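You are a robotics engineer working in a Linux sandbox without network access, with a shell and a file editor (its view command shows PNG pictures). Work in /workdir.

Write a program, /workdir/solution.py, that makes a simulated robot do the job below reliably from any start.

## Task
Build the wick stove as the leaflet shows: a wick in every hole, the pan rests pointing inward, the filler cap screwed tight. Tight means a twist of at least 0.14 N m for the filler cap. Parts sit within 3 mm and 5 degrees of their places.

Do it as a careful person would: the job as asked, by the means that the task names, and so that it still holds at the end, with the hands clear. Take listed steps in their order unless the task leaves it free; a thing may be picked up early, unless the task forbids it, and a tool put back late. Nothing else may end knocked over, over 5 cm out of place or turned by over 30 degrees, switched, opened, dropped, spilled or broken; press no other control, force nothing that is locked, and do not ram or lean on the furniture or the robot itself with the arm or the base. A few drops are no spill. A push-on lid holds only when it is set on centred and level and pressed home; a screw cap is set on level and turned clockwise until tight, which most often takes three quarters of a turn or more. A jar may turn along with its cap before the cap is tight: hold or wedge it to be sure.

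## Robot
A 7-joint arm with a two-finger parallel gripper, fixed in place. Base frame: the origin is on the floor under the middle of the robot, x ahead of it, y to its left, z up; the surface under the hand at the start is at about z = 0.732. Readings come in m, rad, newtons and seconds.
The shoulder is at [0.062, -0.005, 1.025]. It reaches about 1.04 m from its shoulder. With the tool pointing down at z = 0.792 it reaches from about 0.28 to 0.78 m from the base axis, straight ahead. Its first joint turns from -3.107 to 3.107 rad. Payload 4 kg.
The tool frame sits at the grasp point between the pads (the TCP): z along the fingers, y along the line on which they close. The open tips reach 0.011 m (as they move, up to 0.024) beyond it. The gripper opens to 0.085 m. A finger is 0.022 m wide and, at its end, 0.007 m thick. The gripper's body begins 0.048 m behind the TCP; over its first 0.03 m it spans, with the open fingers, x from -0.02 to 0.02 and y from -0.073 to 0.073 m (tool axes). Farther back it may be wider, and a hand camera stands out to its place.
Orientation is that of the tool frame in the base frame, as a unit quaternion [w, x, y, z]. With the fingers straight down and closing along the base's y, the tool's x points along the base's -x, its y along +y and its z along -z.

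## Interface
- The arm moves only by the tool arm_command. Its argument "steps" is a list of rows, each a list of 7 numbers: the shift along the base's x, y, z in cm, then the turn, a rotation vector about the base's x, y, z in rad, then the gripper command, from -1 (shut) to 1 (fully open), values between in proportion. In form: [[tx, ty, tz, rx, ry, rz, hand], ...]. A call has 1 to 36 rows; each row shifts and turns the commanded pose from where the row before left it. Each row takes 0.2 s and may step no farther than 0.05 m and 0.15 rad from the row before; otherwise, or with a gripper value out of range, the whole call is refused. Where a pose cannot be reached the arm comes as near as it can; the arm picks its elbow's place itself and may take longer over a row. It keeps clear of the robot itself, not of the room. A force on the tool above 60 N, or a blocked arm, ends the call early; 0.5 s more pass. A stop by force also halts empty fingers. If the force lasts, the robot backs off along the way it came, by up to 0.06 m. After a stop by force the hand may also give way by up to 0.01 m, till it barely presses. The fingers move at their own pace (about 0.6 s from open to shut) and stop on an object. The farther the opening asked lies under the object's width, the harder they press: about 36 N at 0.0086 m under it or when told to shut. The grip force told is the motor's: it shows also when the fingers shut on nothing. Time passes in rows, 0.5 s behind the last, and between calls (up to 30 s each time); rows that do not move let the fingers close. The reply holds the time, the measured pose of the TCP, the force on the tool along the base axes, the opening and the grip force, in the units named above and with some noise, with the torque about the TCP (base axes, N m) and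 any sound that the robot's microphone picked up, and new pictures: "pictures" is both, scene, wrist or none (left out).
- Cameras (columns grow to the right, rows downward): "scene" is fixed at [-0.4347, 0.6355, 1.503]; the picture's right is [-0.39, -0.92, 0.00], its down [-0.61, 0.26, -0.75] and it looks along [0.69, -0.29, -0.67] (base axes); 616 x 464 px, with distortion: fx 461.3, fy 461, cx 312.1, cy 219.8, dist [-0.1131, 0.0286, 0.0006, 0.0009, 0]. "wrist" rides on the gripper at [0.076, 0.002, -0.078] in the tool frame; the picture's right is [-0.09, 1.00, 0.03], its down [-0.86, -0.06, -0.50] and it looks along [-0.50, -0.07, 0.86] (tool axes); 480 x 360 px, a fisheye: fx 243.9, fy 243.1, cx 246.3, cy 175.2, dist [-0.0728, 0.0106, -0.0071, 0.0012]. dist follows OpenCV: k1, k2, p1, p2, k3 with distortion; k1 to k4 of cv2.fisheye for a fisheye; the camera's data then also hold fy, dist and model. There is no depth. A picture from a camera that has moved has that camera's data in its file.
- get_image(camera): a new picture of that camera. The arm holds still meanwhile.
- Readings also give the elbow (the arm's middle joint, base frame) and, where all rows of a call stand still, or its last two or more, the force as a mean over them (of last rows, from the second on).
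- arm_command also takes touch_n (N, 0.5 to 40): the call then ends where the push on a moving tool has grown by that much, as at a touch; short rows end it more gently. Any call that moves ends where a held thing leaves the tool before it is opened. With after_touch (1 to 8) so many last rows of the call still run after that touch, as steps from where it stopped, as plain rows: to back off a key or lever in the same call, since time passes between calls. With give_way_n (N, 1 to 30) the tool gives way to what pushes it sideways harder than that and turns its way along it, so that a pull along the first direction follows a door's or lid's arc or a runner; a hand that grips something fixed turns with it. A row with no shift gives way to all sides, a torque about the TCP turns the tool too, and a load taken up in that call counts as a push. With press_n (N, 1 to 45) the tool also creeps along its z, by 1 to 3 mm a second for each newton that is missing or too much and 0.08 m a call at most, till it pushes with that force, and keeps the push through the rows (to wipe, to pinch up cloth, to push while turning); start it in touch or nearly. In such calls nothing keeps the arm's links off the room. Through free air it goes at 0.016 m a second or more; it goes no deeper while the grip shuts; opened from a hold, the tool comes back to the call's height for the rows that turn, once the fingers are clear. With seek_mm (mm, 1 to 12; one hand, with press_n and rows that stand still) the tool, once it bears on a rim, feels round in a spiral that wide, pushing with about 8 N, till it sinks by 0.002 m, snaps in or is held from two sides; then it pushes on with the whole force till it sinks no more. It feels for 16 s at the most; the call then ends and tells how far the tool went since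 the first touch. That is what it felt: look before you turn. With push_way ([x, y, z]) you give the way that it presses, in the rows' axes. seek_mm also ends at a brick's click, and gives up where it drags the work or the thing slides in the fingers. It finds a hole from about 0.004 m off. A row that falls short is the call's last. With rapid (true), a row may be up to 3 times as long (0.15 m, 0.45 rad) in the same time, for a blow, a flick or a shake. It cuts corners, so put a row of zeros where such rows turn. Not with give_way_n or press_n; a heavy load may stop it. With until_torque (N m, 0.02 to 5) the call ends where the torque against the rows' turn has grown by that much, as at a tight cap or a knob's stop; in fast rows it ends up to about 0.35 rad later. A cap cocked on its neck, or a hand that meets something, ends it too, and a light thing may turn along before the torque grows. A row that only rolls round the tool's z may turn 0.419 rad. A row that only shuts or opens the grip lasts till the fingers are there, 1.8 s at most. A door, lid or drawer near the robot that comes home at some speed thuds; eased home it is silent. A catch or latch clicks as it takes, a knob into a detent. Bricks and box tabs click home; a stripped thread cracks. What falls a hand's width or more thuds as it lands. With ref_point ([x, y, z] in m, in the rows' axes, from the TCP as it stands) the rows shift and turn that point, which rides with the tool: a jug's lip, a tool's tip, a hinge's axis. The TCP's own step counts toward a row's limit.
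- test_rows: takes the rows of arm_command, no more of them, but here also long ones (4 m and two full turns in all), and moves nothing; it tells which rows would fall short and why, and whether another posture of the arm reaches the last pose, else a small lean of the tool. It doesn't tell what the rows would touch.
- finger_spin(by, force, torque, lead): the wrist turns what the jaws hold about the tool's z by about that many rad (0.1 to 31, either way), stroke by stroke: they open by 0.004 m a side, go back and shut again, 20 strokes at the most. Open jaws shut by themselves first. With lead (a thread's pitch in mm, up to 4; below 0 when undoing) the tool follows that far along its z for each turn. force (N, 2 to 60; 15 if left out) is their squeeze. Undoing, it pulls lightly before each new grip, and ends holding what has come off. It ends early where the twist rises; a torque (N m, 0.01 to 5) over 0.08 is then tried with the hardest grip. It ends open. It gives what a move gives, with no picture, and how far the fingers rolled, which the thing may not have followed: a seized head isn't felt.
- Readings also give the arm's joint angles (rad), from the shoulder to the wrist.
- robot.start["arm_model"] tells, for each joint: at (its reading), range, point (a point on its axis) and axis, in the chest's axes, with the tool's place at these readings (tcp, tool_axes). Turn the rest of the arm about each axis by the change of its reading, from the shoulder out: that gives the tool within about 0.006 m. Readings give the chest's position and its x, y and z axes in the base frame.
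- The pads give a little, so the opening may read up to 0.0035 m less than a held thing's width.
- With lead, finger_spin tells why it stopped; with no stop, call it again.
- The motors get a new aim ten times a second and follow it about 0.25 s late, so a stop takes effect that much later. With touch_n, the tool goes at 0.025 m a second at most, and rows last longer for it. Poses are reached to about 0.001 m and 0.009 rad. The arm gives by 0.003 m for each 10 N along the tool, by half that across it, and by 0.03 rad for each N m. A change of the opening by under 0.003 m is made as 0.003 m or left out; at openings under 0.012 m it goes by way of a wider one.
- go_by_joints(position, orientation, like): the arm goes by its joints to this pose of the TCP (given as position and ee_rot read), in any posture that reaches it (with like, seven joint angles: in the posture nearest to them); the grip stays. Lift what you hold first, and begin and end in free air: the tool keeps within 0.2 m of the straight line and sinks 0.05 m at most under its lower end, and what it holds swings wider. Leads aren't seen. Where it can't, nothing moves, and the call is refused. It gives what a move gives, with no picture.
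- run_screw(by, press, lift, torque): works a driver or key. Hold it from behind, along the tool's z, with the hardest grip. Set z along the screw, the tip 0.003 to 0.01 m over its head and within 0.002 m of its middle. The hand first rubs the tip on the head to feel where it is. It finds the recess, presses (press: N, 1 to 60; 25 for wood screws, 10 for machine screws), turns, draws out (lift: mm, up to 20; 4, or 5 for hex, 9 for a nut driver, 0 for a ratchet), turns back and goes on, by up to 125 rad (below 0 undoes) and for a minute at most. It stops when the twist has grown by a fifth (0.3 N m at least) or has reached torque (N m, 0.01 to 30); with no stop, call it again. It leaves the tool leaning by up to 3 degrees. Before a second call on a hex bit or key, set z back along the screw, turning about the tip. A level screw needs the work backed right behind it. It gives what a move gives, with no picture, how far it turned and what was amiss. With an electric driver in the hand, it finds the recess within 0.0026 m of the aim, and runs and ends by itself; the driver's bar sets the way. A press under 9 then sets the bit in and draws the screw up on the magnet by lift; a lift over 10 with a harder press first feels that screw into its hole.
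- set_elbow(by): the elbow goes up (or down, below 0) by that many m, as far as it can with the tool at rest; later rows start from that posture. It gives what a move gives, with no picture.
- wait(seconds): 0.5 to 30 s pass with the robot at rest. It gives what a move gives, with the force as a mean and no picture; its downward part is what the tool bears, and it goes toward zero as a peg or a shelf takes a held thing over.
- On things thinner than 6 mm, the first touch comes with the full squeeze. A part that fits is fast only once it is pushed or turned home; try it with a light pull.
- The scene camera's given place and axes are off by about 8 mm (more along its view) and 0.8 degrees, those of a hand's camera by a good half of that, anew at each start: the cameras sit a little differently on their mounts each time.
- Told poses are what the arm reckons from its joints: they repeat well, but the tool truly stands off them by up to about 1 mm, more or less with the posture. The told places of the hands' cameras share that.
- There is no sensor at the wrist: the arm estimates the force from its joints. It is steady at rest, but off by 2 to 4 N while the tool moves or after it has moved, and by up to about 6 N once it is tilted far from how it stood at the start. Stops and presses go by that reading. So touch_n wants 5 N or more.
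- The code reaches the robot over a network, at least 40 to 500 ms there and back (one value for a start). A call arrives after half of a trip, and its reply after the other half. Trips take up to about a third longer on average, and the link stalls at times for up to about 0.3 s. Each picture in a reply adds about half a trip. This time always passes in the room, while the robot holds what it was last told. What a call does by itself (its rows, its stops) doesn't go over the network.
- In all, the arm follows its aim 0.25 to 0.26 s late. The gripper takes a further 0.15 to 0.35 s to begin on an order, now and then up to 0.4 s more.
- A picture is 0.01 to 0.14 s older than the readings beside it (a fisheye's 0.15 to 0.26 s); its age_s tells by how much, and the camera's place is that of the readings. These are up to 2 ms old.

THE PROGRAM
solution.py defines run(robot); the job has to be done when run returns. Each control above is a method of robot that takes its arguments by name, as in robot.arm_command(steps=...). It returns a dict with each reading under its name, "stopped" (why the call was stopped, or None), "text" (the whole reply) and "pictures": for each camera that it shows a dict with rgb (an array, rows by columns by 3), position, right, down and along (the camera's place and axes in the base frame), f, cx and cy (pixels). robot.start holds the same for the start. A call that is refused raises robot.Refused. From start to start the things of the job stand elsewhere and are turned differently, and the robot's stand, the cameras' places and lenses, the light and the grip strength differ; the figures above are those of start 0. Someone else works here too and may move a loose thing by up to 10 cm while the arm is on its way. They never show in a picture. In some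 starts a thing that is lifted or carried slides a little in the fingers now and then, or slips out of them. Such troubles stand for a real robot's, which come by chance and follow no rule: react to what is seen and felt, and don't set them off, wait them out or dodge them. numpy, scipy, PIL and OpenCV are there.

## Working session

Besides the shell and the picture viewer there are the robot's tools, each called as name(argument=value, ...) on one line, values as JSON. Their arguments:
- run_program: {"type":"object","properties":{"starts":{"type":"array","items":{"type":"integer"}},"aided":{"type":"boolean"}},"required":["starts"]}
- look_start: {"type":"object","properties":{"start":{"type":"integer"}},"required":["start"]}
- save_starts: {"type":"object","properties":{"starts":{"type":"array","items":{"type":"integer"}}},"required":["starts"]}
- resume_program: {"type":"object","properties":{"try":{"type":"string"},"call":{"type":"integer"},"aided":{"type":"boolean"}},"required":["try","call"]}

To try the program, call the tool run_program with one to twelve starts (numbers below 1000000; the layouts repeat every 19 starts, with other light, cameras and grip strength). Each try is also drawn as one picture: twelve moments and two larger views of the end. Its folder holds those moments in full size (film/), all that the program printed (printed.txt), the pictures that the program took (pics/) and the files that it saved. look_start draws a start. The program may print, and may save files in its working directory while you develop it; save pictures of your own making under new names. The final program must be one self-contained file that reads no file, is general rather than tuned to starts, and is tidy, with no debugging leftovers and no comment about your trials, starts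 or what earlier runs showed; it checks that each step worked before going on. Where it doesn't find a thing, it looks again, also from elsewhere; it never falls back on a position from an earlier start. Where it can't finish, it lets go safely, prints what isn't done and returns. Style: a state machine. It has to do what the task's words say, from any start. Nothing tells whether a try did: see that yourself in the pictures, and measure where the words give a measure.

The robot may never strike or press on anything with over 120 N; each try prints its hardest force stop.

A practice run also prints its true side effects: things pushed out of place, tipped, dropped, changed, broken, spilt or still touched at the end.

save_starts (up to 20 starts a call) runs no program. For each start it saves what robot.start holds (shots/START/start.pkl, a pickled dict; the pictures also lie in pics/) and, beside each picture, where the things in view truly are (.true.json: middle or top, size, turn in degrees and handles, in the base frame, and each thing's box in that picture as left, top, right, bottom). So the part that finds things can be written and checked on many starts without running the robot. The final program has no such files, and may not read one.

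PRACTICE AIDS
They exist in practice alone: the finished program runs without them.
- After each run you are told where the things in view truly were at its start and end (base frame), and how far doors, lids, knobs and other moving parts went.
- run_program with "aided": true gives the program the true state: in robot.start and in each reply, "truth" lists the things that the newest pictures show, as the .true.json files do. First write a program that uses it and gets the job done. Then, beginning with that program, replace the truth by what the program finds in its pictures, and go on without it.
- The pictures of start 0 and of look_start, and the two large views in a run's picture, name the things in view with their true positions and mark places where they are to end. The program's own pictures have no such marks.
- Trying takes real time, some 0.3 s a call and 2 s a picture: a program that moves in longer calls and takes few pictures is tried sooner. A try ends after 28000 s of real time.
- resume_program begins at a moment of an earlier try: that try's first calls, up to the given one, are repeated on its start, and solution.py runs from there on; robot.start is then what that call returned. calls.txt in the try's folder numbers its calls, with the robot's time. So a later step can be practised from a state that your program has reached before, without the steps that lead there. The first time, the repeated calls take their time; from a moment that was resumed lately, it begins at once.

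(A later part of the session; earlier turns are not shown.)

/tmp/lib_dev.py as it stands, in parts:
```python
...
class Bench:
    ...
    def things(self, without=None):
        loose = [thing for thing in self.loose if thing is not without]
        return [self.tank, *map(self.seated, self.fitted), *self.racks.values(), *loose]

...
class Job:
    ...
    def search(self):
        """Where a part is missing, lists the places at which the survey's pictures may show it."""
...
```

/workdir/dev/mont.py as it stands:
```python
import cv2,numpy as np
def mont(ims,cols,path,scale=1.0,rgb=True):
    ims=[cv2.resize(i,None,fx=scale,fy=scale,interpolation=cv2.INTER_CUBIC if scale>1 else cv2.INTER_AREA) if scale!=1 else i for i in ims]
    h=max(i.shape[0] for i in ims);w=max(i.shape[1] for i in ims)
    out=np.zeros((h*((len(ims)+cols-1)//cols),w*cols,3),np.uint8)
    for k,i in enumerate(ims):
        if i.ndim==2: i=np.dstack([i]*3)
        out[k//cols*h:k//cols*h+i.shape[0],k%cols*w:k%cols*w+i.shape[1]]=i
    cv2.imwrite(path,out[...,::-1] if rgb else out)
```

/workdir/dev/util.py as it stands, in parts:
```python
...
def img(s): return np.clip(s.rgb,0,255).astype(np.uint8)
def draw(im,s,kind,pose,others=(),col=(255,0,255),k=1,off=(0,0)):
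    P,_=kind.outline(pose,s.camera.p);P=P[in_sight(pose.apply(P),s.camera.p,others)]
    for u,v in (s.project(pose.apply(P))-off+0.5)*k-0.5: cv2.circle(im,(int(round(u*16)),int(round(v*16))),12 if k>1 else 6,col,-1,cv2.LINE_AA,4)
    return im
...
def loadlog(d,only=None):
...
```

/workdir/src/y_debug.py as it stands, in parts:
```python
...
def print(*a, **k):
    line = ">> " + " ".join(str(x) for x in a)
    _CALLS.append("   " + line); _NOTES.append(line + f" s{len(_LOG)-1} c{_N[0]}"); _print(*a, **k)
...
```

```bash
cd /workdir && awk '$1>=341 && $1<=352 && $2 ~ /^t/' runs/026_start225/trace.txt | cut -c1-300; echo; awk '$1>=393 && $1<=405 && $2 ~ /^t/' runs/026_start225/trace.txt | cut -c1-300; echo; awk '$1>=963 && $1<=969 && $2 ~ /^t/' runs/026_start225/trace.txt | cut -c1-300; cd dev; cat > t65.py <<'E'
from util import *
L=loadlog('../runs/026_start225',only='../runs/026_start225/log.pkl')
ims=[]
for i in (72,73,74,75,76):
    s=L[i];t=L[76].things[-1]
    im=img(s).copy();draw(im,s,t.kind,t.pose);ims.append(im)
ims.append(ims[0]*0)
print(t.pose.p,t.pose.R,t.middle)
cv2.imwrite('/tmp/n.png',np.vstack([np.hstack(ims[:3]),np.hstack(ims[3:])])[...,::-1])
E
OMP_NUM_THREADS=1 python3 t65.py
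```

```text
341 t723.9 send/follow/go/locate [0.7049, 0.2849, 0.8997] F[1.9, -3.1, 2.9] T[0.13, 0.25, 0.1] gap 0.0504 j7 -1.143 
342 t725.2 send/follow/go/locate [0.7047, 0.2859, 0.8455] F[1.4, -2.3, 7.3] T[-0.02, 0.4, 0.14] gap 0.0504 j7 -1.068 
343 t726.1 send/rest/shoot/_shoot2/locate [0.7046, 0.2859, 0.8455] F[1.45, -2.21, 7.32] T[-0.02, 0.43, 0.13] gap 0.0504 j7 -1.07 
344 t727.7 send/line/take_hold/pick [0.7039, 0.2562, 0.7838] F[3.3, -3.9, 4.6] T[-0.03, 0.29, -0.03] gap 0.02 j7 -0.969 
345 t728.6 send/line/settle/take_hold/pick [0.7028, 0.2588, 0.7868] F[5.6, -4.9, 2.4] T[0.06, 0.3, 0.08] gap 0.02 j7 -0.986 
346 t729.5 send/line/settle/take_hold/pick [0.7023, 0.2593, 0.7861] F[3.8, -5.4, 1.6] T[0.11, 0.22, 0.0] gap 0.0203 j7 -0.976 
347 t731.3 send/line/take_hold/pick [0.7057, 0.2879, 0.7878] F[4.8, -5.6, 3.1] T[0.24, 0.16, -0.01] gap 0.0192 j7 -1.011 
348 t732.2 send/line/settle/take_hold/pick [0.7056, 0.2872, 0.7857] F[3.9, -4.2, 2.8] T[0.23, 0.12, -0.07] gap 0.0192 j7 -1.011 
349 t733.1 send/line/settle/take_hold/pick [0.7055, 0.2868, 0.7866] F[3.9, -4.8, 2.5] T[0.28, 0.19, 0.06] gap 0.0192 j7 -1.007 
350 t735.1 send/rest/grip/take_hold/pick [0.7028, 0.2891, 0.786] F[1.42, -2.71, 2.08] T[0.19, 0.1, 0.09] gap 0.0 j7 -0.991 
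351 t736.2 send/rest/recover [0.7028, 0.2891, 0.786] F[0.1, -2.12, 1.89] T[0.21, 0.1, 0.11] gap 0.0 j7 -0.991 
352 t738.1 send/rest/grip/recover [0.7049, 0.2871, 0.7865] F[2.27, -2.24, 2.49] T[-0.05, 0.19, -0.01] gap 0.0136 j7 -0.993 

393 t849.8 send/follow/go/locate [0.6582, 0.2833, 0.855] F[0.1, -2.1, 2.2] T[0.19, 0.39, 0.23] gap 0.0499 j7 0.77 
394 t850.7 send/rest/shoot/_shoot2/locate [0.6582, 0.2833, 0.8548] F[0.0, -2.08, 2.17] T[0.18, 0.38, 0.24] gap 0.0499 j7 0.77 
395 t852.4 send/line/take_hold/pick [0.6398, 0.2641, 0.8002] F[0.3, -1.4, 2.9] T[0.02, 0.47, 0.17] gap 0.0179 j7 0.791 
396 t853.2 send/line/settle/take_hold/pick [0.6383, 0.2637, 0.7993] F[-0.3, -0.5, 1.7] T[0.01, 0.28, -0.04] gap 0.0179 j7 0.794 
397 t854.1 send/line/settle/take_hold/pick [0.6391, 0.2632, 0.8005] F[0.6, -2.3, 2.1] T[0.2, 0.41, 0.22] gap 0.0179 j7 0.789 
398 t854.9 send/line/settle/take_hold/pick [0.6391, 0.2633, 0.7994] F[0.1, -1.4, 2.9] T[0.09, 0.38, 0.08] gap 0.0179 j7 0.796 
399 t855.8 send/line/settle/take_hold/pick [0.6388, 0.2631, 0.8001] F[0.5, -1.1, 2.8] T[0.11, 0.45, 0.11] gap 0.0179 j7 0.787 
400 t857.7 send/line/take_hold/pick [0.6586, 0.2841, 0.8002] F[-0.6, -2.2, 2.5] T[0.07, 0.29, 0.2] gap 0.0179 j7 0.798 
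401 t858.6 send/line/settle/take_hold/pick [0.658, 0.2832, 0.7997] F[0.7, -1.2, 2.1] T[0.15, 0.46, 0.24] gap 0.0179 j7 0.794 
402 t859.5 send/line/settle/take_hold/pick [0.6595, 0.283, 0.8] F[0.8, -1.0, 1.6] T[0.13, 0.42, 0.18] gap 0.0179 j7 0.796 
403 t860.4 send/line/settle/take_hold/pick [0.6583, 0.2837, 0.7995] F[0.4, -2.1, 2.6] T[0.06, 0.56, 0.24] gap 0.0179 j7 0.794 
404 t862.4 send/rest/grip/take_hold/pick [0.6584, 0.2839, 0.7997] F[0.37, -1.46, 2.36] T[0.04, 0.46, 0.16] gap 0.0 j7 0.794 
405 t863.5 send/rest/recover [0.6584, 0.2839, 0.7997] F[0.36, -1.47, 2.34] T[0.04, 0.47, 0.16] gap 0.0 j7 0.794 

963 t2223.4 send/follow/go/locate [0.7536, 0.2295, 0.8382] F[-2.5, -1.2, 12.8] T[-0.07, -0.17, 0.02] gap 0.0509 j7 2.208 
964 t2224.3 send/line/follow/go/locate [0.7536, 0.2296, 0.8378] F[-3.7, -1.3, 22.1] T[-0.1, -0.39, 0.0] gap 0.0515 j7 2.21 
965 t2225.1 send/rest/shoot/_shoot2/locate [0.7536, 0.2296, 0.8377] F[-3.7, -1.24, 22.22] T[-0.09, -0.4, -0.01] gap 0.0515 j7 2.213 
966 t2226.6 send/line/take_hold/pick [0.7542, 0.2271, 0.8399] F[-1.2, -1.3, 5.1] T[0.1, 0.06, 0.03] gap 0.0179 j7 2.307 stops so far: 1, the hardest at 69 N stopped in row 4: the force on the tool passed its limit at 69 N (the readings are from after the stop); the commanded pose is now the measured
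967 t2228.1 send/line/settle/take_hold/pick [0.7557, 0.2175, 0.8363] F[-0.7, 0.3, 3.3] T[-0.22, 0.24, -0.08] gap 0.0179 j7 2.34 stops so far: 2, the hardest at 75 N stopped in row 4: the force on the tool passed its limit at 75 N (the readings are from after the stop); the commanded pose is now the 
968 t2229.2 send/rest/recover [0.7573, 0.2134, 0.8372] F[0.62, -0.35, 3.82] T[-0.32, 0.38, 0.04] gap 0.0179 j7 2.321 stops so far: 2, the hardest at 75 N
969 t2231.1 send/line/recover [0.7568, 0.2132, 0.8773] F[0.1, -1.6, 2.5] T[0.0, 0.2, 0.06] gap 0.0179 j7 2.257 stops so far: 2, the hardest at 75 N
[0.6724 0.3807 0.7784] [[-0.      0.9865 -0.164 ]
 [-0.     -0.164  -0.9865]
 [-1.      0.      0.    ]] [0.6655 0.3387 0.7784]
```

View /tmp/n.png

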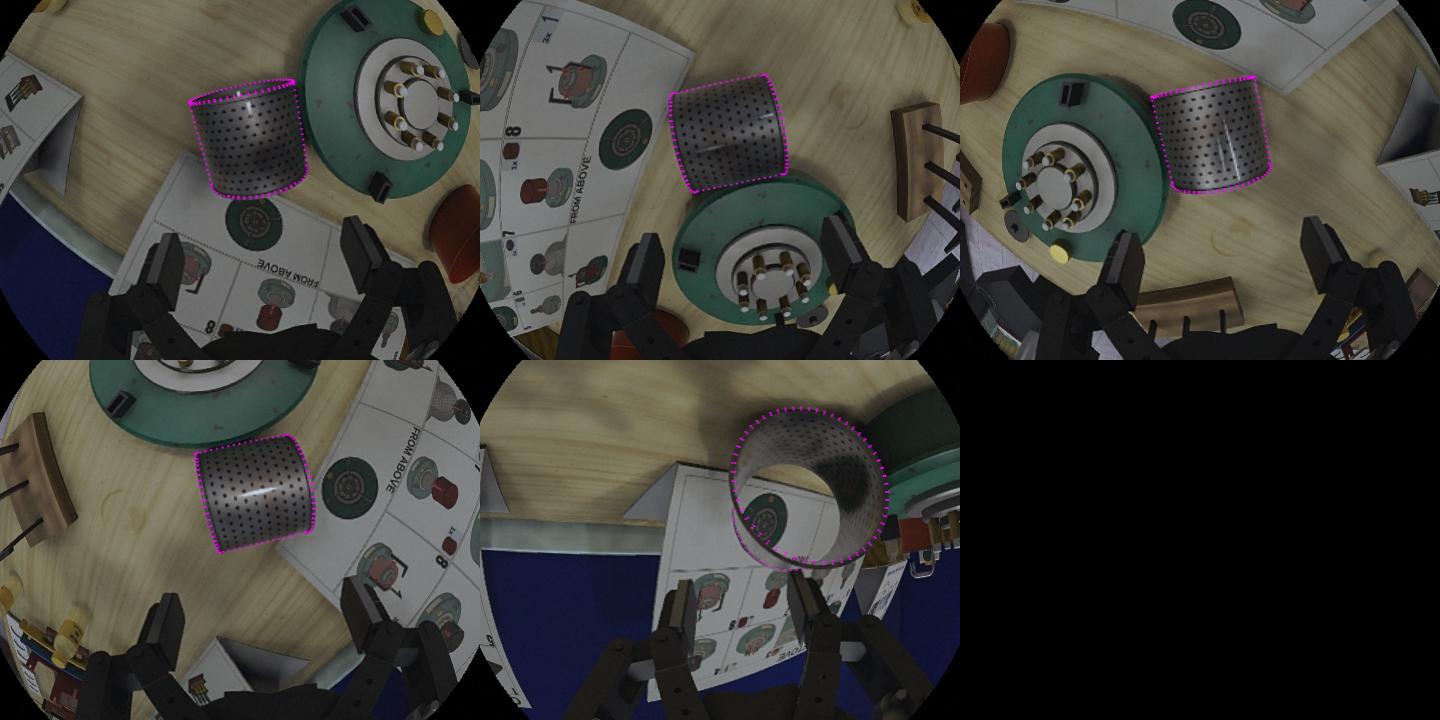

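```bash
cd /workdir && cat > dev/gp.py <<'E'
import glob,re,sys
from collections import defaultdict
R=defaultdict(list)
for d in sorted(glob.glob('runs/0*_start*')):
    try: L=open(d+'/trace.txt').read().split('\n')
    except: continue
    plan=None
    for l in L:
        m=re.match(r'\s+# (.*?): plan s\d+ c\d+ (\S+) (\S+) (\S+) (\S+)',l)
        if m: plan=(re.sub(r' \d','',m[1]),float(m[3]),float(m[5]))
        if 'grip/take_hold' in l or 'rest/grip/pick' in l:
            g=float(re.search(r'gap (\S+)',l)[1])
            if plan: R[(plan[0],plan[2])].append((round(plan[1]),round(g*1000,1)))
for k,v in R.items():
    D=defaultdict(list)
    for p,g in v: D[p].append(g)
    print(k,' '.join(f"{p}°:{min(g)}..{max(g)}({len(g)})" for p,g in sorted(D.items())))
E
python3 dev/gp.py; grep -n "wind shield" runs/026_start243/notes.txt | head; cat runs/026_start225/calls.txt | sed -n 346,353p | cut -c1-150; cat dev/scen_drop.py
```

```text
('filler cap', 30.0) 0°:29.1..30.1(25) 4°:29.1..29.3(4) 8°:29.6..29.7(2) 12°:29.7..29.7(1)
('wick', 12.0) 0°:11.5..12.2(188) 4°:11.5..12.1(41) 8°:11.5..12.1(9) 12°:11.5..12.1(10) 37°:11.6..11.8(3) 53°:11.7..11.9(3) 90°:12.0..12.0(1) 116°:11.6..12.0(2)
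('wide sleeve', 3.5) 0°:3.0..3.7(22) 4°:3.6..3.6(1) 8°:3.5..3.6(5) 16°:4.0..4.0(1) 24°:4.0..4.0(1) 36°:0.0..0.0(7) 40°:0.0..0.0(1) 44°:0.0..0.0(3) 48°:0.0..0.0(2)
('narrow sleeve', 56.0) 0°:55.6..56.0(7) 4°:55.6..56.1(2) 8°:55.9..55.9(1) 12°:55.6..56.0(4) 16°:55.5..56.0(3) 20°:55.6..55.9(2) 24°:55.6..56.0(8) 28°:56.0..56.0(1)
('flame spreader', 14.0) 0°:13.5..14.1(23) 4°:13.6..13.7(2) 8°:13.5..13.6(2) 12°:14.0..14.0(2) 24°:0.0..0.0(1)
('wind shield', 3.0) 0°:2.4..3.3(28) 4°:2.9..3.2(2) 12°:3.1..3.3(3) 16°:3.2..3.2(1)
('pan rest', 5.0) 0°:4.7..5.3(62) 4°:4.8..4.8(4) 8°:4.7..4.8(4) 12°:4.7..5.3(5) 16°:4.8..4.8(3) 20°:4.8..4.8(2) 24°:4.7..4.8(5) 28°:4.9..4.9(2)
('pan rest', 58.0) 4°:58.1..58.1(1) 8°:57.9..58.1(3) 12°:57.5..58.1(3) 16°:58.1..58.1(2) 24°:57.7..58.1(5)
('pan rest', 15.0) 37°:11.2..16.0(4) 45°:16.0..16.0(1) 53°:0.0..16.0(2) 90°:16.0..16.0(10) 120°:16.0..16.0(1) 127°:15.9..15.9(1) 135°:16.0..16.0(1)
('wick', 58.0) 90°:58.1..58.1(2)
('narrow sleeve', 55.0) 53°:55.5..55.5(1)
2:filler cap: survey wind shield s19 c43 0.62
129:wind shield: plan s72 c384 2.14 0.00 0.00 3.00
130:wind shield: locate s73 c386 0.64 0.94
131:>> wind shield, pick: the part is not in the fingers s73 c393
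132:wind shield: tank s74 c399 0.66 162.86
133:wind shield: survey pan rest s86 c424 0.62
134:wind shield: survey pan rest s86 c424 0.62
135:wind shield: survey pan rest s86 c424 0.59
136:wind shield: survey bottle s86 c424 0.45
137:wind shield: survey bottle s86 c424 0.43
346 728.6 s arm_command
347 729.5 s arm_command
348 731.3 s arm_command
349 732.2 s arm_command
350 733.1 s arm_command
351 735.1 s arm_command
352 736.2 s arm_command
353 738.1 s arm_command

# ---- scenario: let some parts go on the way, recover for real
_follow = Arm.follow
_RNG = [None]; _TODO = []
def _follow2(self, route):
    j = _JOB[0]
    if _RNG[0] is None:
        r = _RNG[0] = np.random.default_rng(int(j.robot.start["pictures"]["wrist"]["f"] * 1000))
        _TODO.extend([*r.choice(np.arange(1, 9), 2, replace=False), r.integers(13, 16), r.choice([0, 0, 9, 10, 10, 11, 12])])
    r = _RNG[0]
    if j.held and len(j.bench.fitted) in _TODO:
        _TODO.remove(len(j.bench.fitted))
        poses, last = [], self.pose
        for leg in route:
            for pose, following in zip(leg, leg[1:] + [None]):
                if (following is None or np.linalg.norm(following.p - last.p) > 0.042
                        or np.linalg.norm(turn_vector(following.R @ last.R.T)) > 0.135):
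                    poses.append(pose); last = pose
        poses = poses[:33]
        n = int(r.integers(1, len(poses)))
        rows = self.rows_through(poses[:n + 3])
        hand = min(2 * (self.gap + 0.012) / FULL_GAP - 1, 1)
        self.take(self.robot.arm_command(steps=[[float(v) for v in row] + [hand if i >= n else -1] for i, row in enumerate(rows)], pictures="none"))
        self.grip(0.0)
        note("dropped", self.pose, n, len(poses), *self.pose.p)
        raise Trouble("let go")
    _follow(self, route)
Arm.follow = _follow2
_print = lambda *a, **k: __import__("builtins").print(*a, **k) if str(a[0]).startswith(("Not done", "The stove")) or "Error" in str(a[0]) else None
```

```bash
cd /workdir && awk '$1>=386 && $1<=394 && $2 ~ /^t/' runs/026_start243/trace.txt | cut -c1-200; cat > solution.py <<'E'
import cv2, numpy as np
def run(robot):
    ims=[]
    def go(rows,hand=-1):
        r=robot.arm_command(steps=[list(x)+[hand] for x in rows],pictures="wrist")
        print(r["position"],r["ft_force"],r["finger_gap"],r["grip_force"],r["stopped"])
        ims.append(r["pictures"]["wrist"]["rgb"])
    go([[0]*6]*2)
    go([[0,0,0.8,0,0,0]]*4+[[0]*6]*2)
    go([[0,0,0.8,0,0,0]]*4+[[0]*6]*2)
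    cv2.imwrite("m.png",np.hstack(ims)[...,::-1])
E
```

```text
386 t797.8 send/line/take_hold/pick [0.5082, 0.1166, 0.8602] F[0.3, -0.2, 2.2] T[-0.03, 0.04, -0.14] gap 0.0181 j7 0.281 
387 t799.6 send/line/take_hold/pick [0.5082, 0.1176, 0.8379] F[0.5, -0.1, 1.5] T[-0.09, 0.08, 0.07] gap 0.0181 j7 0.293 
388 t800.5 send/line/settle/take_hold/pick [0.5081, 0.1163, 0.8364] F[1.6, 1.1, 1.6] T[-0.22, 0.37, 0.0] gap 0.0181 j7 0.297 
389 t801.6 send/line/settle/take_hold/pick [0.5076, 0.1177, 0.8379] F[1.4, -0.1, 1.4] T[-0.09, 0.24, -0.02] gap 0.0181 j7 0.293 
390 t802.5 send/line/settle/take_hold/pick [0.5078, 0.1167, 0.8369] F[0.2, 1.1, 1.9] T[-0.25, 0.07, 0.02] gap 0.0181 j7 0.297 
391 t804.7 send/rest/grip/take_hold/pick [0.5079, 0.1166, 0.837] F[0.52, 0.95, 1.02] T[-0.24, 0.02, -0.05] gap 0.0027 j7 0.288 
392 t806.4 send/line/pick [0.5081, 0.1176, 0.8724] F[1.8, -0.4, 0.2] T[-0.04, 0.29, -0.09] gap 0.0 j7 0.262 stopped in row 5: the held thing left the tool; the commanded pose is now the measured one
393 t807.6 send/rest/recover [0.5081, 0.1176, 0.8724] F[1.8, -0.44, 0.26] T[-0.04, 0.28, -0.09] gap 0.0 j7 0.26 
394 t809.6 send/rest/grip/recover [0.5081, 0.1176, 0.8724] F[1.8, -0.44, 0.26] T[-0.04, 0.29, -0.09] gap 0.012 j7 0.26 
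```

resume_program(try="026_start225", call=350)

```text
start 225: the program ran to its end; ended at 739 s after 3 calls; force stops 0; side effects: none; picture: runs/027_start225/film.png
truly, at the start (base frame, m): stove tank middle [0.5, 0.35, 0.771], turned -37.0 degrees; stove wick middle [0.148, 0.507, 0.766], turned 149.0 degrees; stove wick middle [0.168, 0.473, 0.766], turned 138.0 degrees; stove wick middle [0.189, 0.438, 0.766], turned 112.0 degrees; stove wick middle [0.209, 0.404, 0.766], turned 163.0 degrees; stove wick middle [0.186, 0.53, 0.766], turned -178.0 degrees; stove wick middle [0.206, 0.495, 0.766], turned -66.0 degrees; stove wick middle [0.227, 0.461, 0.766], turned 19.0 degrees; stove wick middle [0.247, 0.427, 0.766], turned 21.0 degrees; wide flame sleeve middle [0.732, 0.186, 0.774], turned 16.0 degrees; narrow flame sleeve middle [0.267, 0.615, 0.776], turned -39.0 degrees; wind shield middle [0.38, 0.593, 0.779], turned -147.0 degrees; flame spreader middle [0.318, 0.315, 0.744], turned -53.0 degrees; pan rest middle [0.481, 0.116, 0.808], turned -94.0 degrees; pan rest middle [0.536, 0.112, 0.808], turned -94.0 degrees; pan rest middle [0.591, 0.108, 0.808], turned -94.0 degrees
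truly, at the end (base frame, m): stove tank middle [0.489, 0.358, 0.771], turned -34.0 degrees; stove wick middle [0.483, 0.393, 0.802], turned 70.0 degrees; stove wick middle [0.525, 0.365, 0.802], turned 119.0 degrees; stove wick middle [0.496, 0.322, 0.802], turned 10.0 degrees; stove wick middle [0.469, 0.328, 0.802], turned 143.0 degrees; stove wick middle [0.454, 0.351, 0.802], turned -167.0 degrees; stove wick middle [0.459, 0.377, 0.802], turned -116.0 degrees; stove wick middle [0.509, 0.387, 0.802], turned 14.0 degrees; stove wick middle [0.519, 0.338, 0.802], turned -33.0 degrees; wide flame sleeve middle [0.66, 0.357, 0.78], turned -20.0 degrees; narrow flame sleeve middle [0.267, 0.615, 0.776], turned -39.0 degrees; wind shield middle [0.38, 0.593, 0.779], turned -147.0 degrees; flame spreader middle [0.318, 0.315, 0.744], turned -53.0 degrees; pan rest middle [0.481, 0.116, 0.808], turned -94.0 degrees; pan rest middle [0.536, 0.112, 0.808], turned -94.0 degrees; pan rest middle [0.591, 0.108, 0.808], turned -94.0 degrees
[0.7029, 0.2891, 0.7859] [0.1, -2.1, 1.9] 0.0 16.4 None
[0.7027, 0.2887, 0.8178] [1.5, -2.3, 1.8] 0.0 16.9 None
[0.7029, 0.2887, 0.8501] [0.8, -2.2, 0.9] 0.0 16.3 None
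```

View /workdir/runs/027_start225/m.png

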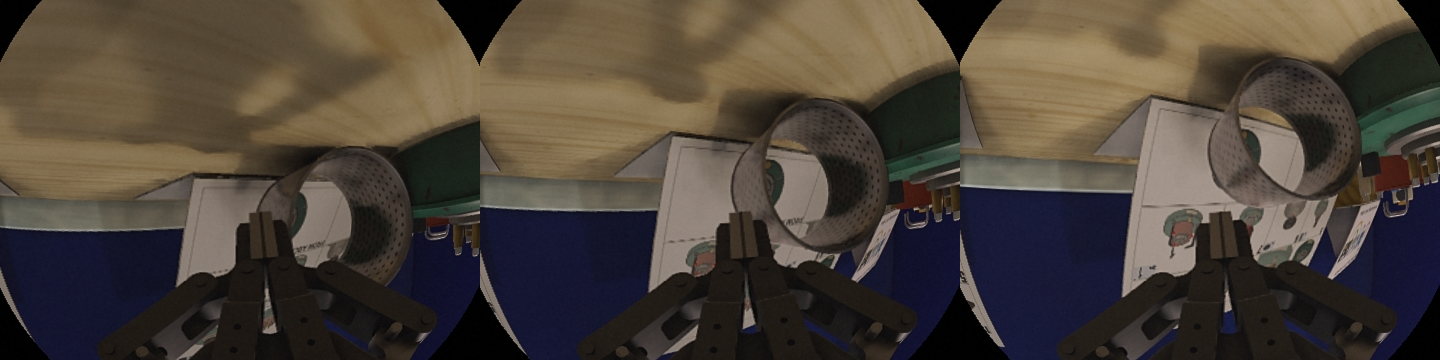

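```bash
cd /workdir && cat > solution.py <<'E'
import cv2, numpy as np
def run(robot):
    ims=[];sc=[]
    def go(rows,hand=2*0.018/0.085-1):
        r=robot.arm_command(steps=[list(x)+[hand] for x in rows],pictures="both")
        T=r["truth"]
        print(r["position"],r["ft_force"],r["finger_gap"],r["grip_force"],r["stopped"],[t["centre"] for t in T if t["name"].startswith("wide")][:1])
        ims.append(r["pictures"]["wrist"]["rgb"][100:340,160:440]);sc.append(r["pictures"]["scene"]["rgb"])
    go([[0]*6]*2)
    for i in range(3): go([[0.11,0.92,0,0,0,0]]+[[0]*6]*2)
    go([[0]*6]*4,-1)
    cv2.imwrite("m.png",np.hstack(ims)[...,::-1])
    cv2.imwrite("s.png",sc[-2][...,::-1])
E
```

```text
(no output)
```

resume_program(try="026_start225", call=346, aided=true)

```text
start 225: the program ran to its end; ended at 736 s after 5 calls; force stops 0; side effects: ws outer is still touched; picture: runs/028_start225/film.png
truly, at the start (base frame, m): stove tank middle [0.5, 0.35, 0.771], turned -37.0 degrees; stove wick middle [0.148, 0.507, 0.766], turned 149.0 degrees; stove wick middle [0.168, 0.473, 0.766], turned 138.0 degrees; stove wick middle [0.189, 0.438, 0.766], turned 112.0 degrees; stove wick middle [0.209, 0.404, 0.766], turned 163.0 degrees; stove wick middle [0.186, 0.53, 0.766], turned -178.0 degrees; stove wick middle [0.206, 0.495, 0.766], turned -66.0 degrees; stove wick middle [0.227, 0.461, 0.766], turned 19.0 degrees; stove wick middle [0.247, 0.427, 0.766], turned 21.0 degrees; wide flame sleeve middle [0.732, 0.186, 0.774], turned 16.0 degrees; narrow flame sleeve middle [0.267, 0.615, 0.776], turned -39.0 degrees; wind shield middle [0.38, 0.593, 0.779], turned -147.0 degrees; flame spreader middle [0.318, 0.315, 0.744],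 turned -53.0 degrees; pan rest middle [0.481, 0.116, 0.808], turned -94.0 degrees; pan rest middle [0.536, 0.112, 0.808], turned -94.0 degrees; pan rest middle [0.591, 0.108, 0.808], turned -94.0 degrees
truly, at the end (base frame, m): stove tank middle [0.489, 0.357, 0.771], turned -34.0 degrees; stove wick middle [0.482, 0.392, 0.802], turned 70.0 degrees; stove wick middle [0.525, 0.364, 0.802], turned 118.0 degrees; stove wick middle [0.496, 0.322, 0.802], turned 10.0 degrees; stove wick middle [0.469, 0.327, 0.802], turned 143.0 degrees; stove wick middle [0.454, 0.351, 0.802], turned -168.0 degrees; stove wick middle [0.459, 0.377, 0.802], turned -116.0 degrees; stove wick middle [0.509, 0.386, 0.802], turned 13.0 degrees; stove wick middle [0.519, 0.337, 0.802], turned -34.0 degrees; wide flame sleeve middle [0.659, 0.357, 0.78], turned -20.0 degrees; narrow flame sleeve middle [0.267, 0.615, 0.776], turned -39.0 degrees; wind shield middle [0.38, 0.593, 0.779], turned -147.0 degrees; flame spreader middle [0.318, 0.315, 0.744], turned -53.0 degrees; pan rest middle [0.481, 0.116, 0.808], turned -94.0 degrees; pan rest middle [0.536, 0.112, 0.808], turned -94.0 degrees; pan rest middle [0.591, 0.108, 0.808], turned -94.0 degrees
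[0.7024, 0.2592, 0.7863] [5.0, -5.1, 2.0] 0.0203 0.1 None [[0.672, 0.334, 0.78]]
[0.7036, 0.2679, 0.787] [4.6, -6.2, 4.2] 0.02 0.1 None [[0.668, 0.341, 0.781]]
[0.7037, 0.2783, 0.7857] [3.3, -3.8, 2.2] 0.0192 0.1 None [[0.662, 0.351, 0.78]]
[0.7057, 0.2874, 0.7871] [4.7, -4.6, 3.1] 0.0192 0.0 None [[0.659, 0.357, 0.78]]
[0.7026, 0.2899, 0.7862] [1.7, -2.6, 1.6] 0.0 16.6 None [[0.659, 0.357, 0.78]]
```

View /workdir/runs/028_start225/m.png

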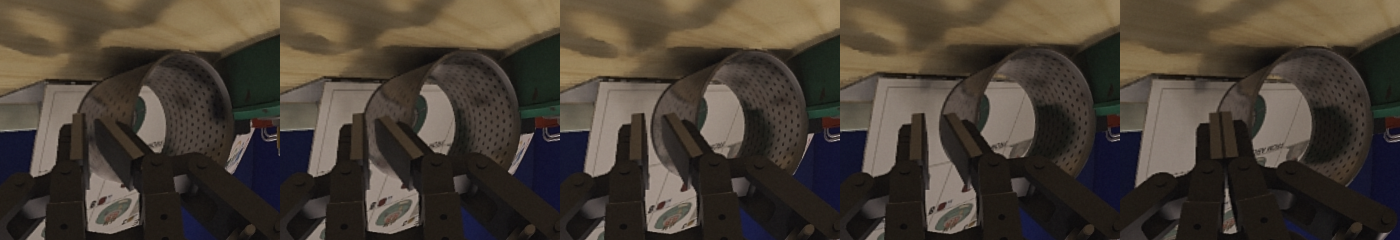

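View /workdir/runs/028_start225/s.png

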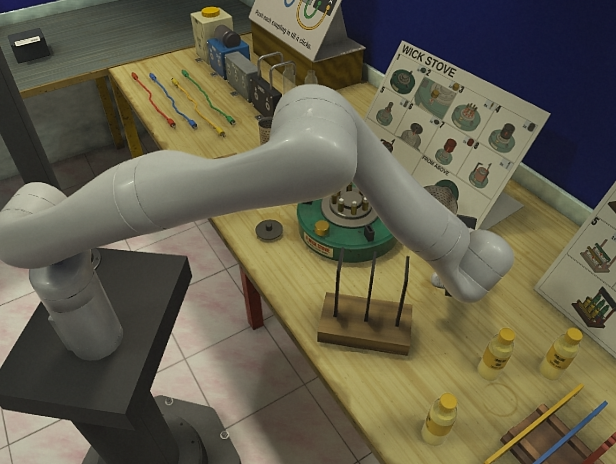

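```bash
cd /workdir && cat src/d_find.py | sed -n '/^def level_grid/,$p' | sed -n '/^def refine/,$p' | head -150; grep -H "left the tool" runs/*/trace.txt | awk '{print $1,$3,$4,$5,$6}' | sed 's/runs.//;s/.trace.txt//' | head -40
```

```text
013_start34:380 send/follow/go/approach/carry [0.5054, 0.2121, 1.0345]
013_start34: wind shield, carry: the
013_start40:301 send/follow/go/approach/carry [0.3689, 0.6437, 0.9511]
013_start40: wide sleeve, carry: the
013_start40:396 send/follow/go/approach/carry [0.4388, 0.4262, 0.9422]
013_start40: flame spreader, carry: the
013_start42:238 send/follow/go/approach/carry [0.3549, 0.6256, 0.916]
013_start42: wick 6, carry: the
016_start0:395 send/line/pick [0.3176, 0.2, 0.8061]
016_start0:466 send/follow/go/approach/carry [0.325, 0.5685, 1.0493]
016_start0: wind shield, carry: the
016_start0:512 send/follow/go/approach/carry [0.2458, 0.6337, 1.0454]
016_start0: wind shield, carry: the
017_start8:770 send/follow/_follow2/go/approach [0.4738, 0.4013, 0.9894]
017_start8: pan rest 1, carry:
018_start102:296 send/line/pick [0.2629, 0.6476, 0.847]
019_start107:73 send/follow/go/approach/carry [0.4863, 0.2073, 1.0385]
019_start107: pan rest 1, carry:
019_start110:78 send/line/pick [0.3346, 0.7428, 0.9167]
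026_start225:302 send/follow/go/approach/carry [0.6225, 0.2538, 0.9541]
026_start225: wide sleeve, carry: the
026_start243:392 send/line/pick [0.5081, 0.1176, 0.8724]
```

```bash
cd /workdir && grep -n "^def \|^[A-Z_]* =" src/d_find.py src/b_shot.py | cut -c1-140; sed -n '/^def best_of/,/^def spot_tank/p' src/d_find.py | head -175
```

```text
src/d_find.py:4:LEAST_RATING = {SHIELD: 0.35, WIDE: 0.35, NARROW: 0.35, REST: 0.45, SPREADER: 0.41, BOTTLE: 0.30, CAP: 0.32, WICK: 0.24}
src/d_find.py:6:SURE_RATING = {SHIELD: 0.35, WIDE: 0.35, NARROW: 0.35, REST: 0.54, SPREADER: 0.41, CAP: 0.38, WICK: 0.27}
src/d_find.py:8:SEATED_RATING = {SHIELD: 0.3, WIDE: 0.35, NARROW: 0.35, REST: 0.28, SPREADER: 0.48, CAP: 0.3, WICK: 0.215}
src/d_find.py:11:def slim(image, width):
src/d_find.py:16:def dark_strip(rgb):
src/d_find.py:20:def lone_strip(rgb):
src/d_find.py:25:def brass_spot(rgb):
src/d_find.py:29:def whiteness(rgb):
src/d_find.py:35:MARKS = {WICK: [(brass_spot, UP * np.linspace(0.032, 0.047, 4)[:, None]),
src/d_find.py:69:def tint_of(kind, pose, shots):
src/d_find.py:77:def peaks(score, count, apart):
src/d_find.py:86:def best_of(rated, count=None):
src/d_find.py:90:def lying_poses(kind, yaws, tilt=np.pi / 2):
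src/d_find.py:97:def squared(thing):
src/d_find.py:104:def nearest_shots(shots, point, count):
src/d_find.py:109:def scan(kind, poses, shots, centre, half, count):
src/d_find.py:122:def rest_guesses(shots, centre, half, count):
src/d_find.py:145:def marked_places(kind, shots, bench, count):
src/d_find.py:163:def marked_guesses(kind, shots, bench):
src/d_find.py:186:def refine(kind, guesses, shots, matcher, stages):
src/d_find.py:203:def find(kind, shots, centre, half, count, others=()):
src/d_find.py:212:def fit_seated(step, shots, bench):
src/d_find.py:224:def fit_fallen(kind, guesses, shots, bench):
src/d_find.py:229:def fallen_guesses(kind, shots, bench):
src/b_shot.py:3:def sample(image, uv):
src/b_shot.py:12:def blur(image, sigma):
src/b_shot.py:16:def edge_tensor(rgb):
src/b_shot.py:98:def level_grid(centre, half, step):
src/b_shot.py:105:def disc_kernel(inner, outer, step):
src/b_shot.py:112:def ring_mean(image, inner, outer, step):
src/b_shot.py:116:def greenness(rgb):
src/b_shot.py:123:def spot_tank(shot, centre, half):
src/b_shot.py:136:def hole_places(tank):
src/b_shot.py:140:def hole_centre(shot, guess):
src/b_shot.py:157:def hole_sightings(shot, tank):
src/b_shot.py:163:def match_holes(shot, tank, half):
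src/b_shot.py:179:def fit_mount(sightings, tank, mount):
src/b_shot.py:190:def face_neck(shots, tank, step):
def best_of(rated, count=None):
    return sorted(rated, key=lambda pair: -pair[0])[:count]


def lying_poses(kind, yaws, tilt=np.pi / 2):
    """The ways in which a part may lie over the origin, with its lower end pointing toward each of the yaws."""
    rolls = (0, np.pi / 2, -np.pi / 2) if kind is REST else (0,)
    axes = [turn(UP * yaw) @ turn([0, -tilt, 0]) @ turn(UP * roll) for roll in rolls for yaw in yaws]
    return [Pose(-UP * (kind.points @ R[2]).min() - R[:, 2] * kind.height / 2, R) for R in axes]


def squared(thing):
    """The same thing, described in the plainest way: a tube with its top up, a round part with its y axis level."""
    axis = thing.pose.R[:, 2] * (-1 if thing.kind in TUBES and thing.pose.tilt > np.pi / 2 else 1)
    R = thing.pose.R if thing.kind is REST else turn(UP * bearing(axis)) @ turn([0, np.arccos(np.clip(axis[2], -1, 1)), 0])
    return Thing(thing.kind, Pose(thing.middle - axis * thing.kind.height / 2, R))


def nearest_shots(shots, point, count):
    near = [shot for shot in shots if level_distance(shot.camera.p, point) < 0.38 and shot.shows(point)]
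    return sorted(near, key=lambda shot: level_distance(shot.tool.p, point))[:count]


def scan(kind, poses, shots, centre, half, count):
    """Slides each of the poses over the level through centre, tile by tile, and keeps the best fits."""
    step = 0.002 if len(poses) == 1 else 0.003
    shifts, guesses = level_grid(np.zeros(3), 0.04, step), []
    for tile in level_grid(centre, half, 0.08).reshape(-1, 3):
        near = nearest_shots(shots, tile, 3 if len(poses) == 1 else 2)
        for pose in poses if near else []:
            match = Match(kind, pose.shifted(tile), near, most=40)
            scores = match.rate(mover(shifts)).reshape(shifts.shape[:2]) * match.trust
            guesses += [(scores[i], match.pose.shifted(shifts[i])) for i in peaks(scores, 1 + 6 // len(poses), 0.01 / step)]
    return [pose for _, pose in best_of(guesses, count)]


def rest_guesses(shots, centre, half, count):
    """Poses at which a pan rest may stand: a thin, dark post with a dark arm at its top."""
    def votes(points):
        total = seen = 0
        for shot in shots:
            uv = shot.project(points)
            weight = sample(shot.clear, uv) * (level_distance(points, shot.camera.p) < 0.35)
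            misses = ((1 - sample(shot.map(dark_strip), uv)) * weight).mean(-1)
            total, seen = total + weight.mean(-1) - 2 * misses, seen + weight.mean(-1)
        return total / (seen + 1)

    step = 0.003
    grid = level_grid(centre, half, step)
    posts = votes(grid[..., None, :] + UP * np.linspace(0.04, 0.135, 5)[:, None])
    leaning = np.array([turn(UP * yaw) @ turn([0, 1.5 * DEG, 0]) for yaw in np.arange(0, 360, 5) * DEG])
    guesses = []
    for index in peaks(posts, count, 0.02 / step):
        feet = level_grid(grid[index], 0.008, 0.002).reshape(-1, 1, 1, 3)
        score = votes(feet + REST_SPOTS @ leaning.transpose(0, 2, 1))
        guesses += [Pose(feet[score[:, j].argmax(), 0, 0], leaning[j]) for _, j in peaks(score.max(0)[None], 3, 4)]
    return guesses


def marked_places(kind, shots, bench, count):
    """Places, close above the bench or the things on it, where two pictures agree on a part's first mark."""
    step, test, rated, places = 0.004, MARKS[kind][0][0], [], []
    for height in np.arange(0.002, 0.21, step):
        points = level_grid(bench.tank.pose.p + UP * height, 0.6, step).reshape(-1, 3)
        votes = np.sort([sample(shot.map(test), shot.project(points)) * (level_distance(points, shot.camera.p) < 0.42)
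                         for shot in shots], 0)
        points, votes = points[votes[-2] > 0.3], [0.1, 0.1, 0.4, 0.4] @ votes[-4:, votes[-2] > 0.3]
        room = bench.room(points)
        rated.append(np.c_[room - votes, points][(room > 0) & (room < 0.6 * kind.size + 0.005)])
    rated = np.vstack(rated)
    points = rated[np.argsort(rated[:, 0]), 1:]
    while len(points) and len(places) < count:
        places.append(points[0])
        points = points[np.linalg.norm(points - points[0], axis=1) > 0.007 + 0.15 * kind.size]
    return places


def marked_guesses(kind, shots, bench):
    """Poses, in any attitude and at any height, at which a part's marks lie on those in the pictures."""
    spots = np.vstack([spots for _, spots in MARKS[kind]])
    anchor = UP * MARKS[kind][0][1][:, 2].mean()
    spins, votes = Rotation.random(8000 if kind is REST else 1000, 0).as_matrix(), []
    swung = (spots - anchor) @ spins.transpose(0, 2, 1)
    for place in marked_places(kind, shots, bench, 500):
        near = [shot for shot in nearest_shots(shots, place, 5) if in_sight(place[None], shot.camera.p, bench.things())[0]]
        if not near:
            continue
        scores = Vote(kind, Pose(place - anchor), near, bench.level - 0.005).rate(mover(0, spins, place))
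        for _ in range(4):
            i = scores.argmax()
            votes.append((scores[i], Vote(kind, Pose(place - spins[i] @ anchor, spins[i]), near, bench.level)))
            scores[np.linalg.norm(swung - swung[i], axis=-1).max(1) < 0.02] = 0
    fits = [vote.best(freedom(0.003, 0.004, 0.1, 0.1), vote.pose.apply(anchor), rounds=6) for _, vote in best_of(votes, 400)]
    guesses = []
    for pose, _ in sorted(fits, key=lambda fit: -fit[1]):
        if all(np.abs(pose.apply(spots) - other.apply(spots)).max() > 0.15 * kind.size for other in guesses):
            guesses.append(pose)
    return guesses[:60]


def refine(kind, guesses, shots, matcher, stages):
    """Fits each guess to the edges in the pictures: (rating, thing), the best first, each thing once."""
    found = []
    for pose in guesses:
        for free in stages:
            middle = Thing(kind, pose).middle
            near = nearest_shots(shots, middle, 5)
            match = matcher(pose, near)
            pose, score = match.best(free, middle, rounds=4 + len(free), count=16 * len(free) + 32)
        found.append((score * match.trust * tint_of(kind, pose, near), Thing(kind, pose)))
    kept = []
    for rating, thing in best_of(found):
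        if all(level_distance(thing.middle, other.middle) > min(2 * kind.radius, 0.03) for _, other in kept):
            kept.append((rating, thing))
    return kept


def find(kind, shots, centre, half, count, others=()):
    """Things of this kind that stand on the level through centre and within half of it."""
    if kind is REST:
        guesses, free = rest_guesses(shots, centre + UP * kind.foot, half, 24), freedom(0.0015, 0, 0.01, 0.05)
    else:
        guesses, free = scan(kind, [Pose(UP * kind.foot)], shots, centre, half, 20 + 5 * count), freedom(0.0015)
    return refine(kind, guesses, shots, lambda pose, near: Match(kind, pose, near, others), [free])


def fit_seated(step, shots, bench):
    """The part as it sits in this step's seat; None where the pictures do not show it well seated."""
    kind, seated = step.kind, bench.seated(step)
    free = freedom(0.0004, 0.0005, 0.025, 0.025) if kind is REST else freedom(0.001, 0.002, 0.015)
    pivot = seated.pose.apply(UP * step.entry / 2) if kind is REST else None
    pose, score = Match(kind, seated.pose, shots, bench.things()).best(free, pivot, rounds=12, count=240)
    part, rating = Thing(kind, pose), score * tint_of(kind, pose, shots)
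    note("inspect", pose, score, rating / (score + 1e-9), *(1000 * (part.middle - seated.middle)), pose.tilt / DEG, kind=kind)
    sits = np.linalg.norm(part.middle - seated.middle) < 0.0045 and pose.tilt < 4 * DEG
    return part if sits and rating > SEATED_RATING[kind] else None


def fit_fallen(kind, guesses, shots, bench):
    stages = [freedom(0.002, 0.003, 0.08, 0.06), freedom(0.001, 0.0015, 0.03, 0.02)]
    return refine(kind, guesses, shots, lambda pose, near: Fall(kind, pose, near, bench), stages)


def fallen_guesses(kind, shots, bench):
    """Poses at which a part may lie, lean or sit on the bench or on what stands there."""
    if kind in MARKS:
        return marked_guesses(kind, shots, bench)
    guesses = scan(kind, [Pose(UP * z) for z in np.arange(0.05, 0.17, 0.008)], shots, bench.tank.pose.p, 0.08, 30)
    for rack in bench.racks.values():
        guesses += scan(kind, [Pose(UP * rack.kind.height)], shots, rack.pose.p, 0.08, 8)
    if kind in TUBES:
        guesses += scan(kind, lying_poses(kind, np.arange(0, 180, 9) * DEG), shots, bench.tank.pose.p, 0.6, 40)
    else:
        overturned = lying_poses(kind, [0], np.pi) + lying_poses(kind, np.arange(0, 360, 20) * DEG, 150 * DEG)
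        guesses += [guess @ kind.flip for guess in guesses] + scan(kind, overturned, shots, bench.tank.pose.p, 0.6, 40)
    return guesses
```

```bash
cd /workdir && cat dev/ed.py && cd dev && (OMP_NUM_THREADS=1 python3 t13.py 0 > /tmp/t13_old0.txt 2>&1 & OMP_NUM_THREADS=1 python3 t13.py 1 > /tmp/t13_old1.txt 2>&1; wait); cut -c1-200 /tmp/t13_old0.txt | head -5; sed -n 1,60p t13.py | cut -c1-220; sed -n 33,76p ../src/d_find.py
```

```text
def sub(f,a,b):
    f='/workdir/src/'+f;s=open(f).read();assert s.count(a)==1,(f,s.count(a),a);open(f,'w').write(s.replace(a,b))
def between(f,a,b,new):
    f='/workdir/src/'+f;s=open(f).read();i=s.index(a);j=s.index(b,i) if b else len(s);open(f,'w').write(s[:i]+new+s[j:])
 0 |wic 2.3 0 |wic 2.7 0 |wid 0.1 0 |nar 1.3 0 |fla 1.1 0 |win 2.2 0 |pan 1.8 0w5 |pan 0.6 0w5 |pan 0.4 0w5 14
 2 |wic 2.2 0 |wic 2.8 4 |wid 0.4 8 |nar 2.7 24 |fla 1.3 4 |win 2.3 0 |pan 2.7 20w5 |pan 0.5 0w5 |pan 0.5 0w5 10
 4 |wic 2.2 0 |wic 2.7 4 |wid 0.5 8 |nar 2.7 24 |fla 1.7 12 |win 2.3 0 |pan 3.7 8w58 |pan 2.4 24w5 |pan 0.5 0w5 10
 6 |wic 2.2 0 |wic 2.6 0 |wid 1.4 24 |nar 2.4 20 |fla 1.2 0 |win 2.2 0 |panUP 2.1 12w5 |pan 0.8 0w5 |panUP 1.8 4w5 |pan 0.9 0w5 |panUP 0.3 0w5 |pan 1.0 12w5 12
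 8 |wic 2.3 0 |wic 2.7 0 |wid 0.1 0 |nar 2.1 16 |fla 1.2 0 |win 2.8 12 |pan 2.2 12w5 |pan 1.6 0w5 |pan 0.5 0w5 12
from util import *
import util
class FR: pass
Job.choose.__globals__['note']=lambda *a,**k:None
def make(n):
    r=FR();r.start=pickle.load(open(f'/workdir/shots/{n}/start.pkl','rb'));T=truth(n)
    j=Job(r);j.bench=Bench(true_pose(T['stove tank'][0],TANK))
    for nm,k in NAMES.items():
        if k not in (TANK,CAP): j.bench.loose+=[Thing(k,true_pose(t,k)) for t in T.get(nm,[])]
    for k in RACKS: j.bench.place_rack(k,True)
    return j
def advance(j):
    st=j.step;out=""
    if st.kind is not CAP or j.bench.waiting(CAP):
        if j.choose() is State.NUDGE:
            a,b=j.stroke;j.part.pose=j.part.pose.shifted((b.p-a.p)*0.9);return f" |NUDGE {180-a.tilt/DEG:.0f}"
        st=j.step;c,g,spin=j.planner().plan(j.part,st);j.bench.loose.remove(j.part)
        if not j.bench.is_stray(j.part): j.bench.homes.append(Thing(j.part.kind,upright(j.part.pose.p,j.part.pose.yaw)))
        if st.name not in [f'wick {i}' for i in range(2,8)] or c>3.5 or j.bench.is_stray(j.part): out+=f" |{st.name[:3]}{'' if st.final else 'UP' if st.seat.stands else 'LAY'} {c:.1f} {180-g.pose.tilt/DEG:.0f}"+(f"w{g.wi
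    if not st.final: j.bench.loose.append(j.bench.seated(st))
    else: j.bench.fitted.append(st)
    j.steps.pop(0);return out
if __name__=='__main__':
  for n in range(19)[int(sys.argv[1])::2]:
    j=make(n);t0=time.time();out=f"{n:2d}"
    while j.steps: out+=advance(j)
    print(out,round(time.time()-t0))
def why(pl,tool,gap,rise):
    arm,lean=pl.arm,np.pi-tool.tilt
    near,far=sorted([arm.stretch(tool),arm.stretch(tool.shifted(UP*rise))]);P=tool.apply(hand_points(gap));g=clearances(P,pl.things)
    return f"lean {lean/DEG:.0f} str {near:.3f}-{far:.3f} low {(P[:,2].min()-pl.bench.level)*1000:.1f} tw {arm.twist(tool)/DEG:.0f} gap {g.min()*1000:.1f} {pl.things[g.argmin()].kind.name} out {-pl.lane.depth(tool.apply(
def restore(d,i):
    L=loadlog(d);s=L[i];j=make(int(d.split('start')[1])%19);b=j.bench;b.tank.pose=s.things[0].pose
    b.loose=[];b.racks={}
    for t in s.things[1:]:
        st=[x for x in j.steps if x.kind is t.kind and b.seated(x).pose.near(t.pose,0.009 if t.kind is CAP else 1e-6,0.01)]
        if st: j.steps.remove(st[0]);b.fitted.append(st[0])
        elif t.kind in RACKS.values(): b.racks[[k for k in RACKS if RACKS[k] is t.kind][0]]=t
        else: b.loose.append(t)
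    b.homes=[Thing(t.kind,upright(t.pose.p,t.pose.yaw)) for t in L[20].things if t.kind in NAMES.values() and t.kind is not TANK and not b.is_known(t)]
    return j,L

# What gives a part away in any attitude: pairs of a test on the picture and spots inside the part that should pass it
MARKS = {WICK: [(brass_spot, UP * np.linspace(0.032, 0.047, 4)[:, None]),
                (whiteness, UP * np.array([0.003, 0.009, 0.016, 0.023, 0.055])[:, None])],
         CAP: [(brassiness, circle(0.012, 0.008))],
         REST: [(lone_strip, np.vstack([UP * np.linspace(0.004, 0.027, 3)[:, None], REST_SPOTS]))]}


class Vote(Match):
    """Rates poses of a part, far from the first guess too, by how well its marks lie on those in the pictures."""

    def __init__(self, kind, pose, shots, floor):
        self.kind, self.pose, self.shots, self.floor = kind, pose, shots, floor

    def rate(self, move):
        total = np.ones((len(self.shots), 1))
        for test, spots in MARKS[self.kind]:
            points = move(self.pose.apply(spots))
            above = points[..., 2] > self.floor
            total = total * [(sample(shot.map(test), shot.project(points)) * above).mean(-1) for shot in self.shots]
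        return total.sum(0) / (len(total) + 0.3)


class Fall(Match):
    """A match for a part that has fallen: it should neither float above nor sink into the bench and its things."""

    def __init__(self, kind, pose, shots, bench):
        super().__init__(kind, pose, shots, bench.things())
        points = np.maximum(kind.points, [-1, -1, self.bottom + 0.001])
        self.bench, self.points = bench, pose.apply(points[::1 + len(points) // 80])

    def rate(self, move):
        room = self.bench.room(move(self.points)).min(-1)
        return super().rate(move) - 15 * np.clip(np.abs(room) - 0.0005, 0, 0.02) - 50 * np.clip(-room - 0.002, 0, 0.01)


def tint_of(kind, pose, shots):
    """A factor on a thing's rating, from 0.6 to 1: how well its colours agree with its kind."""
    def agreement(test, spots):
        values = [test(rgb / shot.grey_level)[seen] for shot in shots for rgb, seen in [shot.colours(pose.apply(spots))]]
        return np.concatenate(values + [[0.5]]).mean()
    return 0.6 + 0.4 * min((agreement(*tint) for tint in kind.tints), default=1.0)
```

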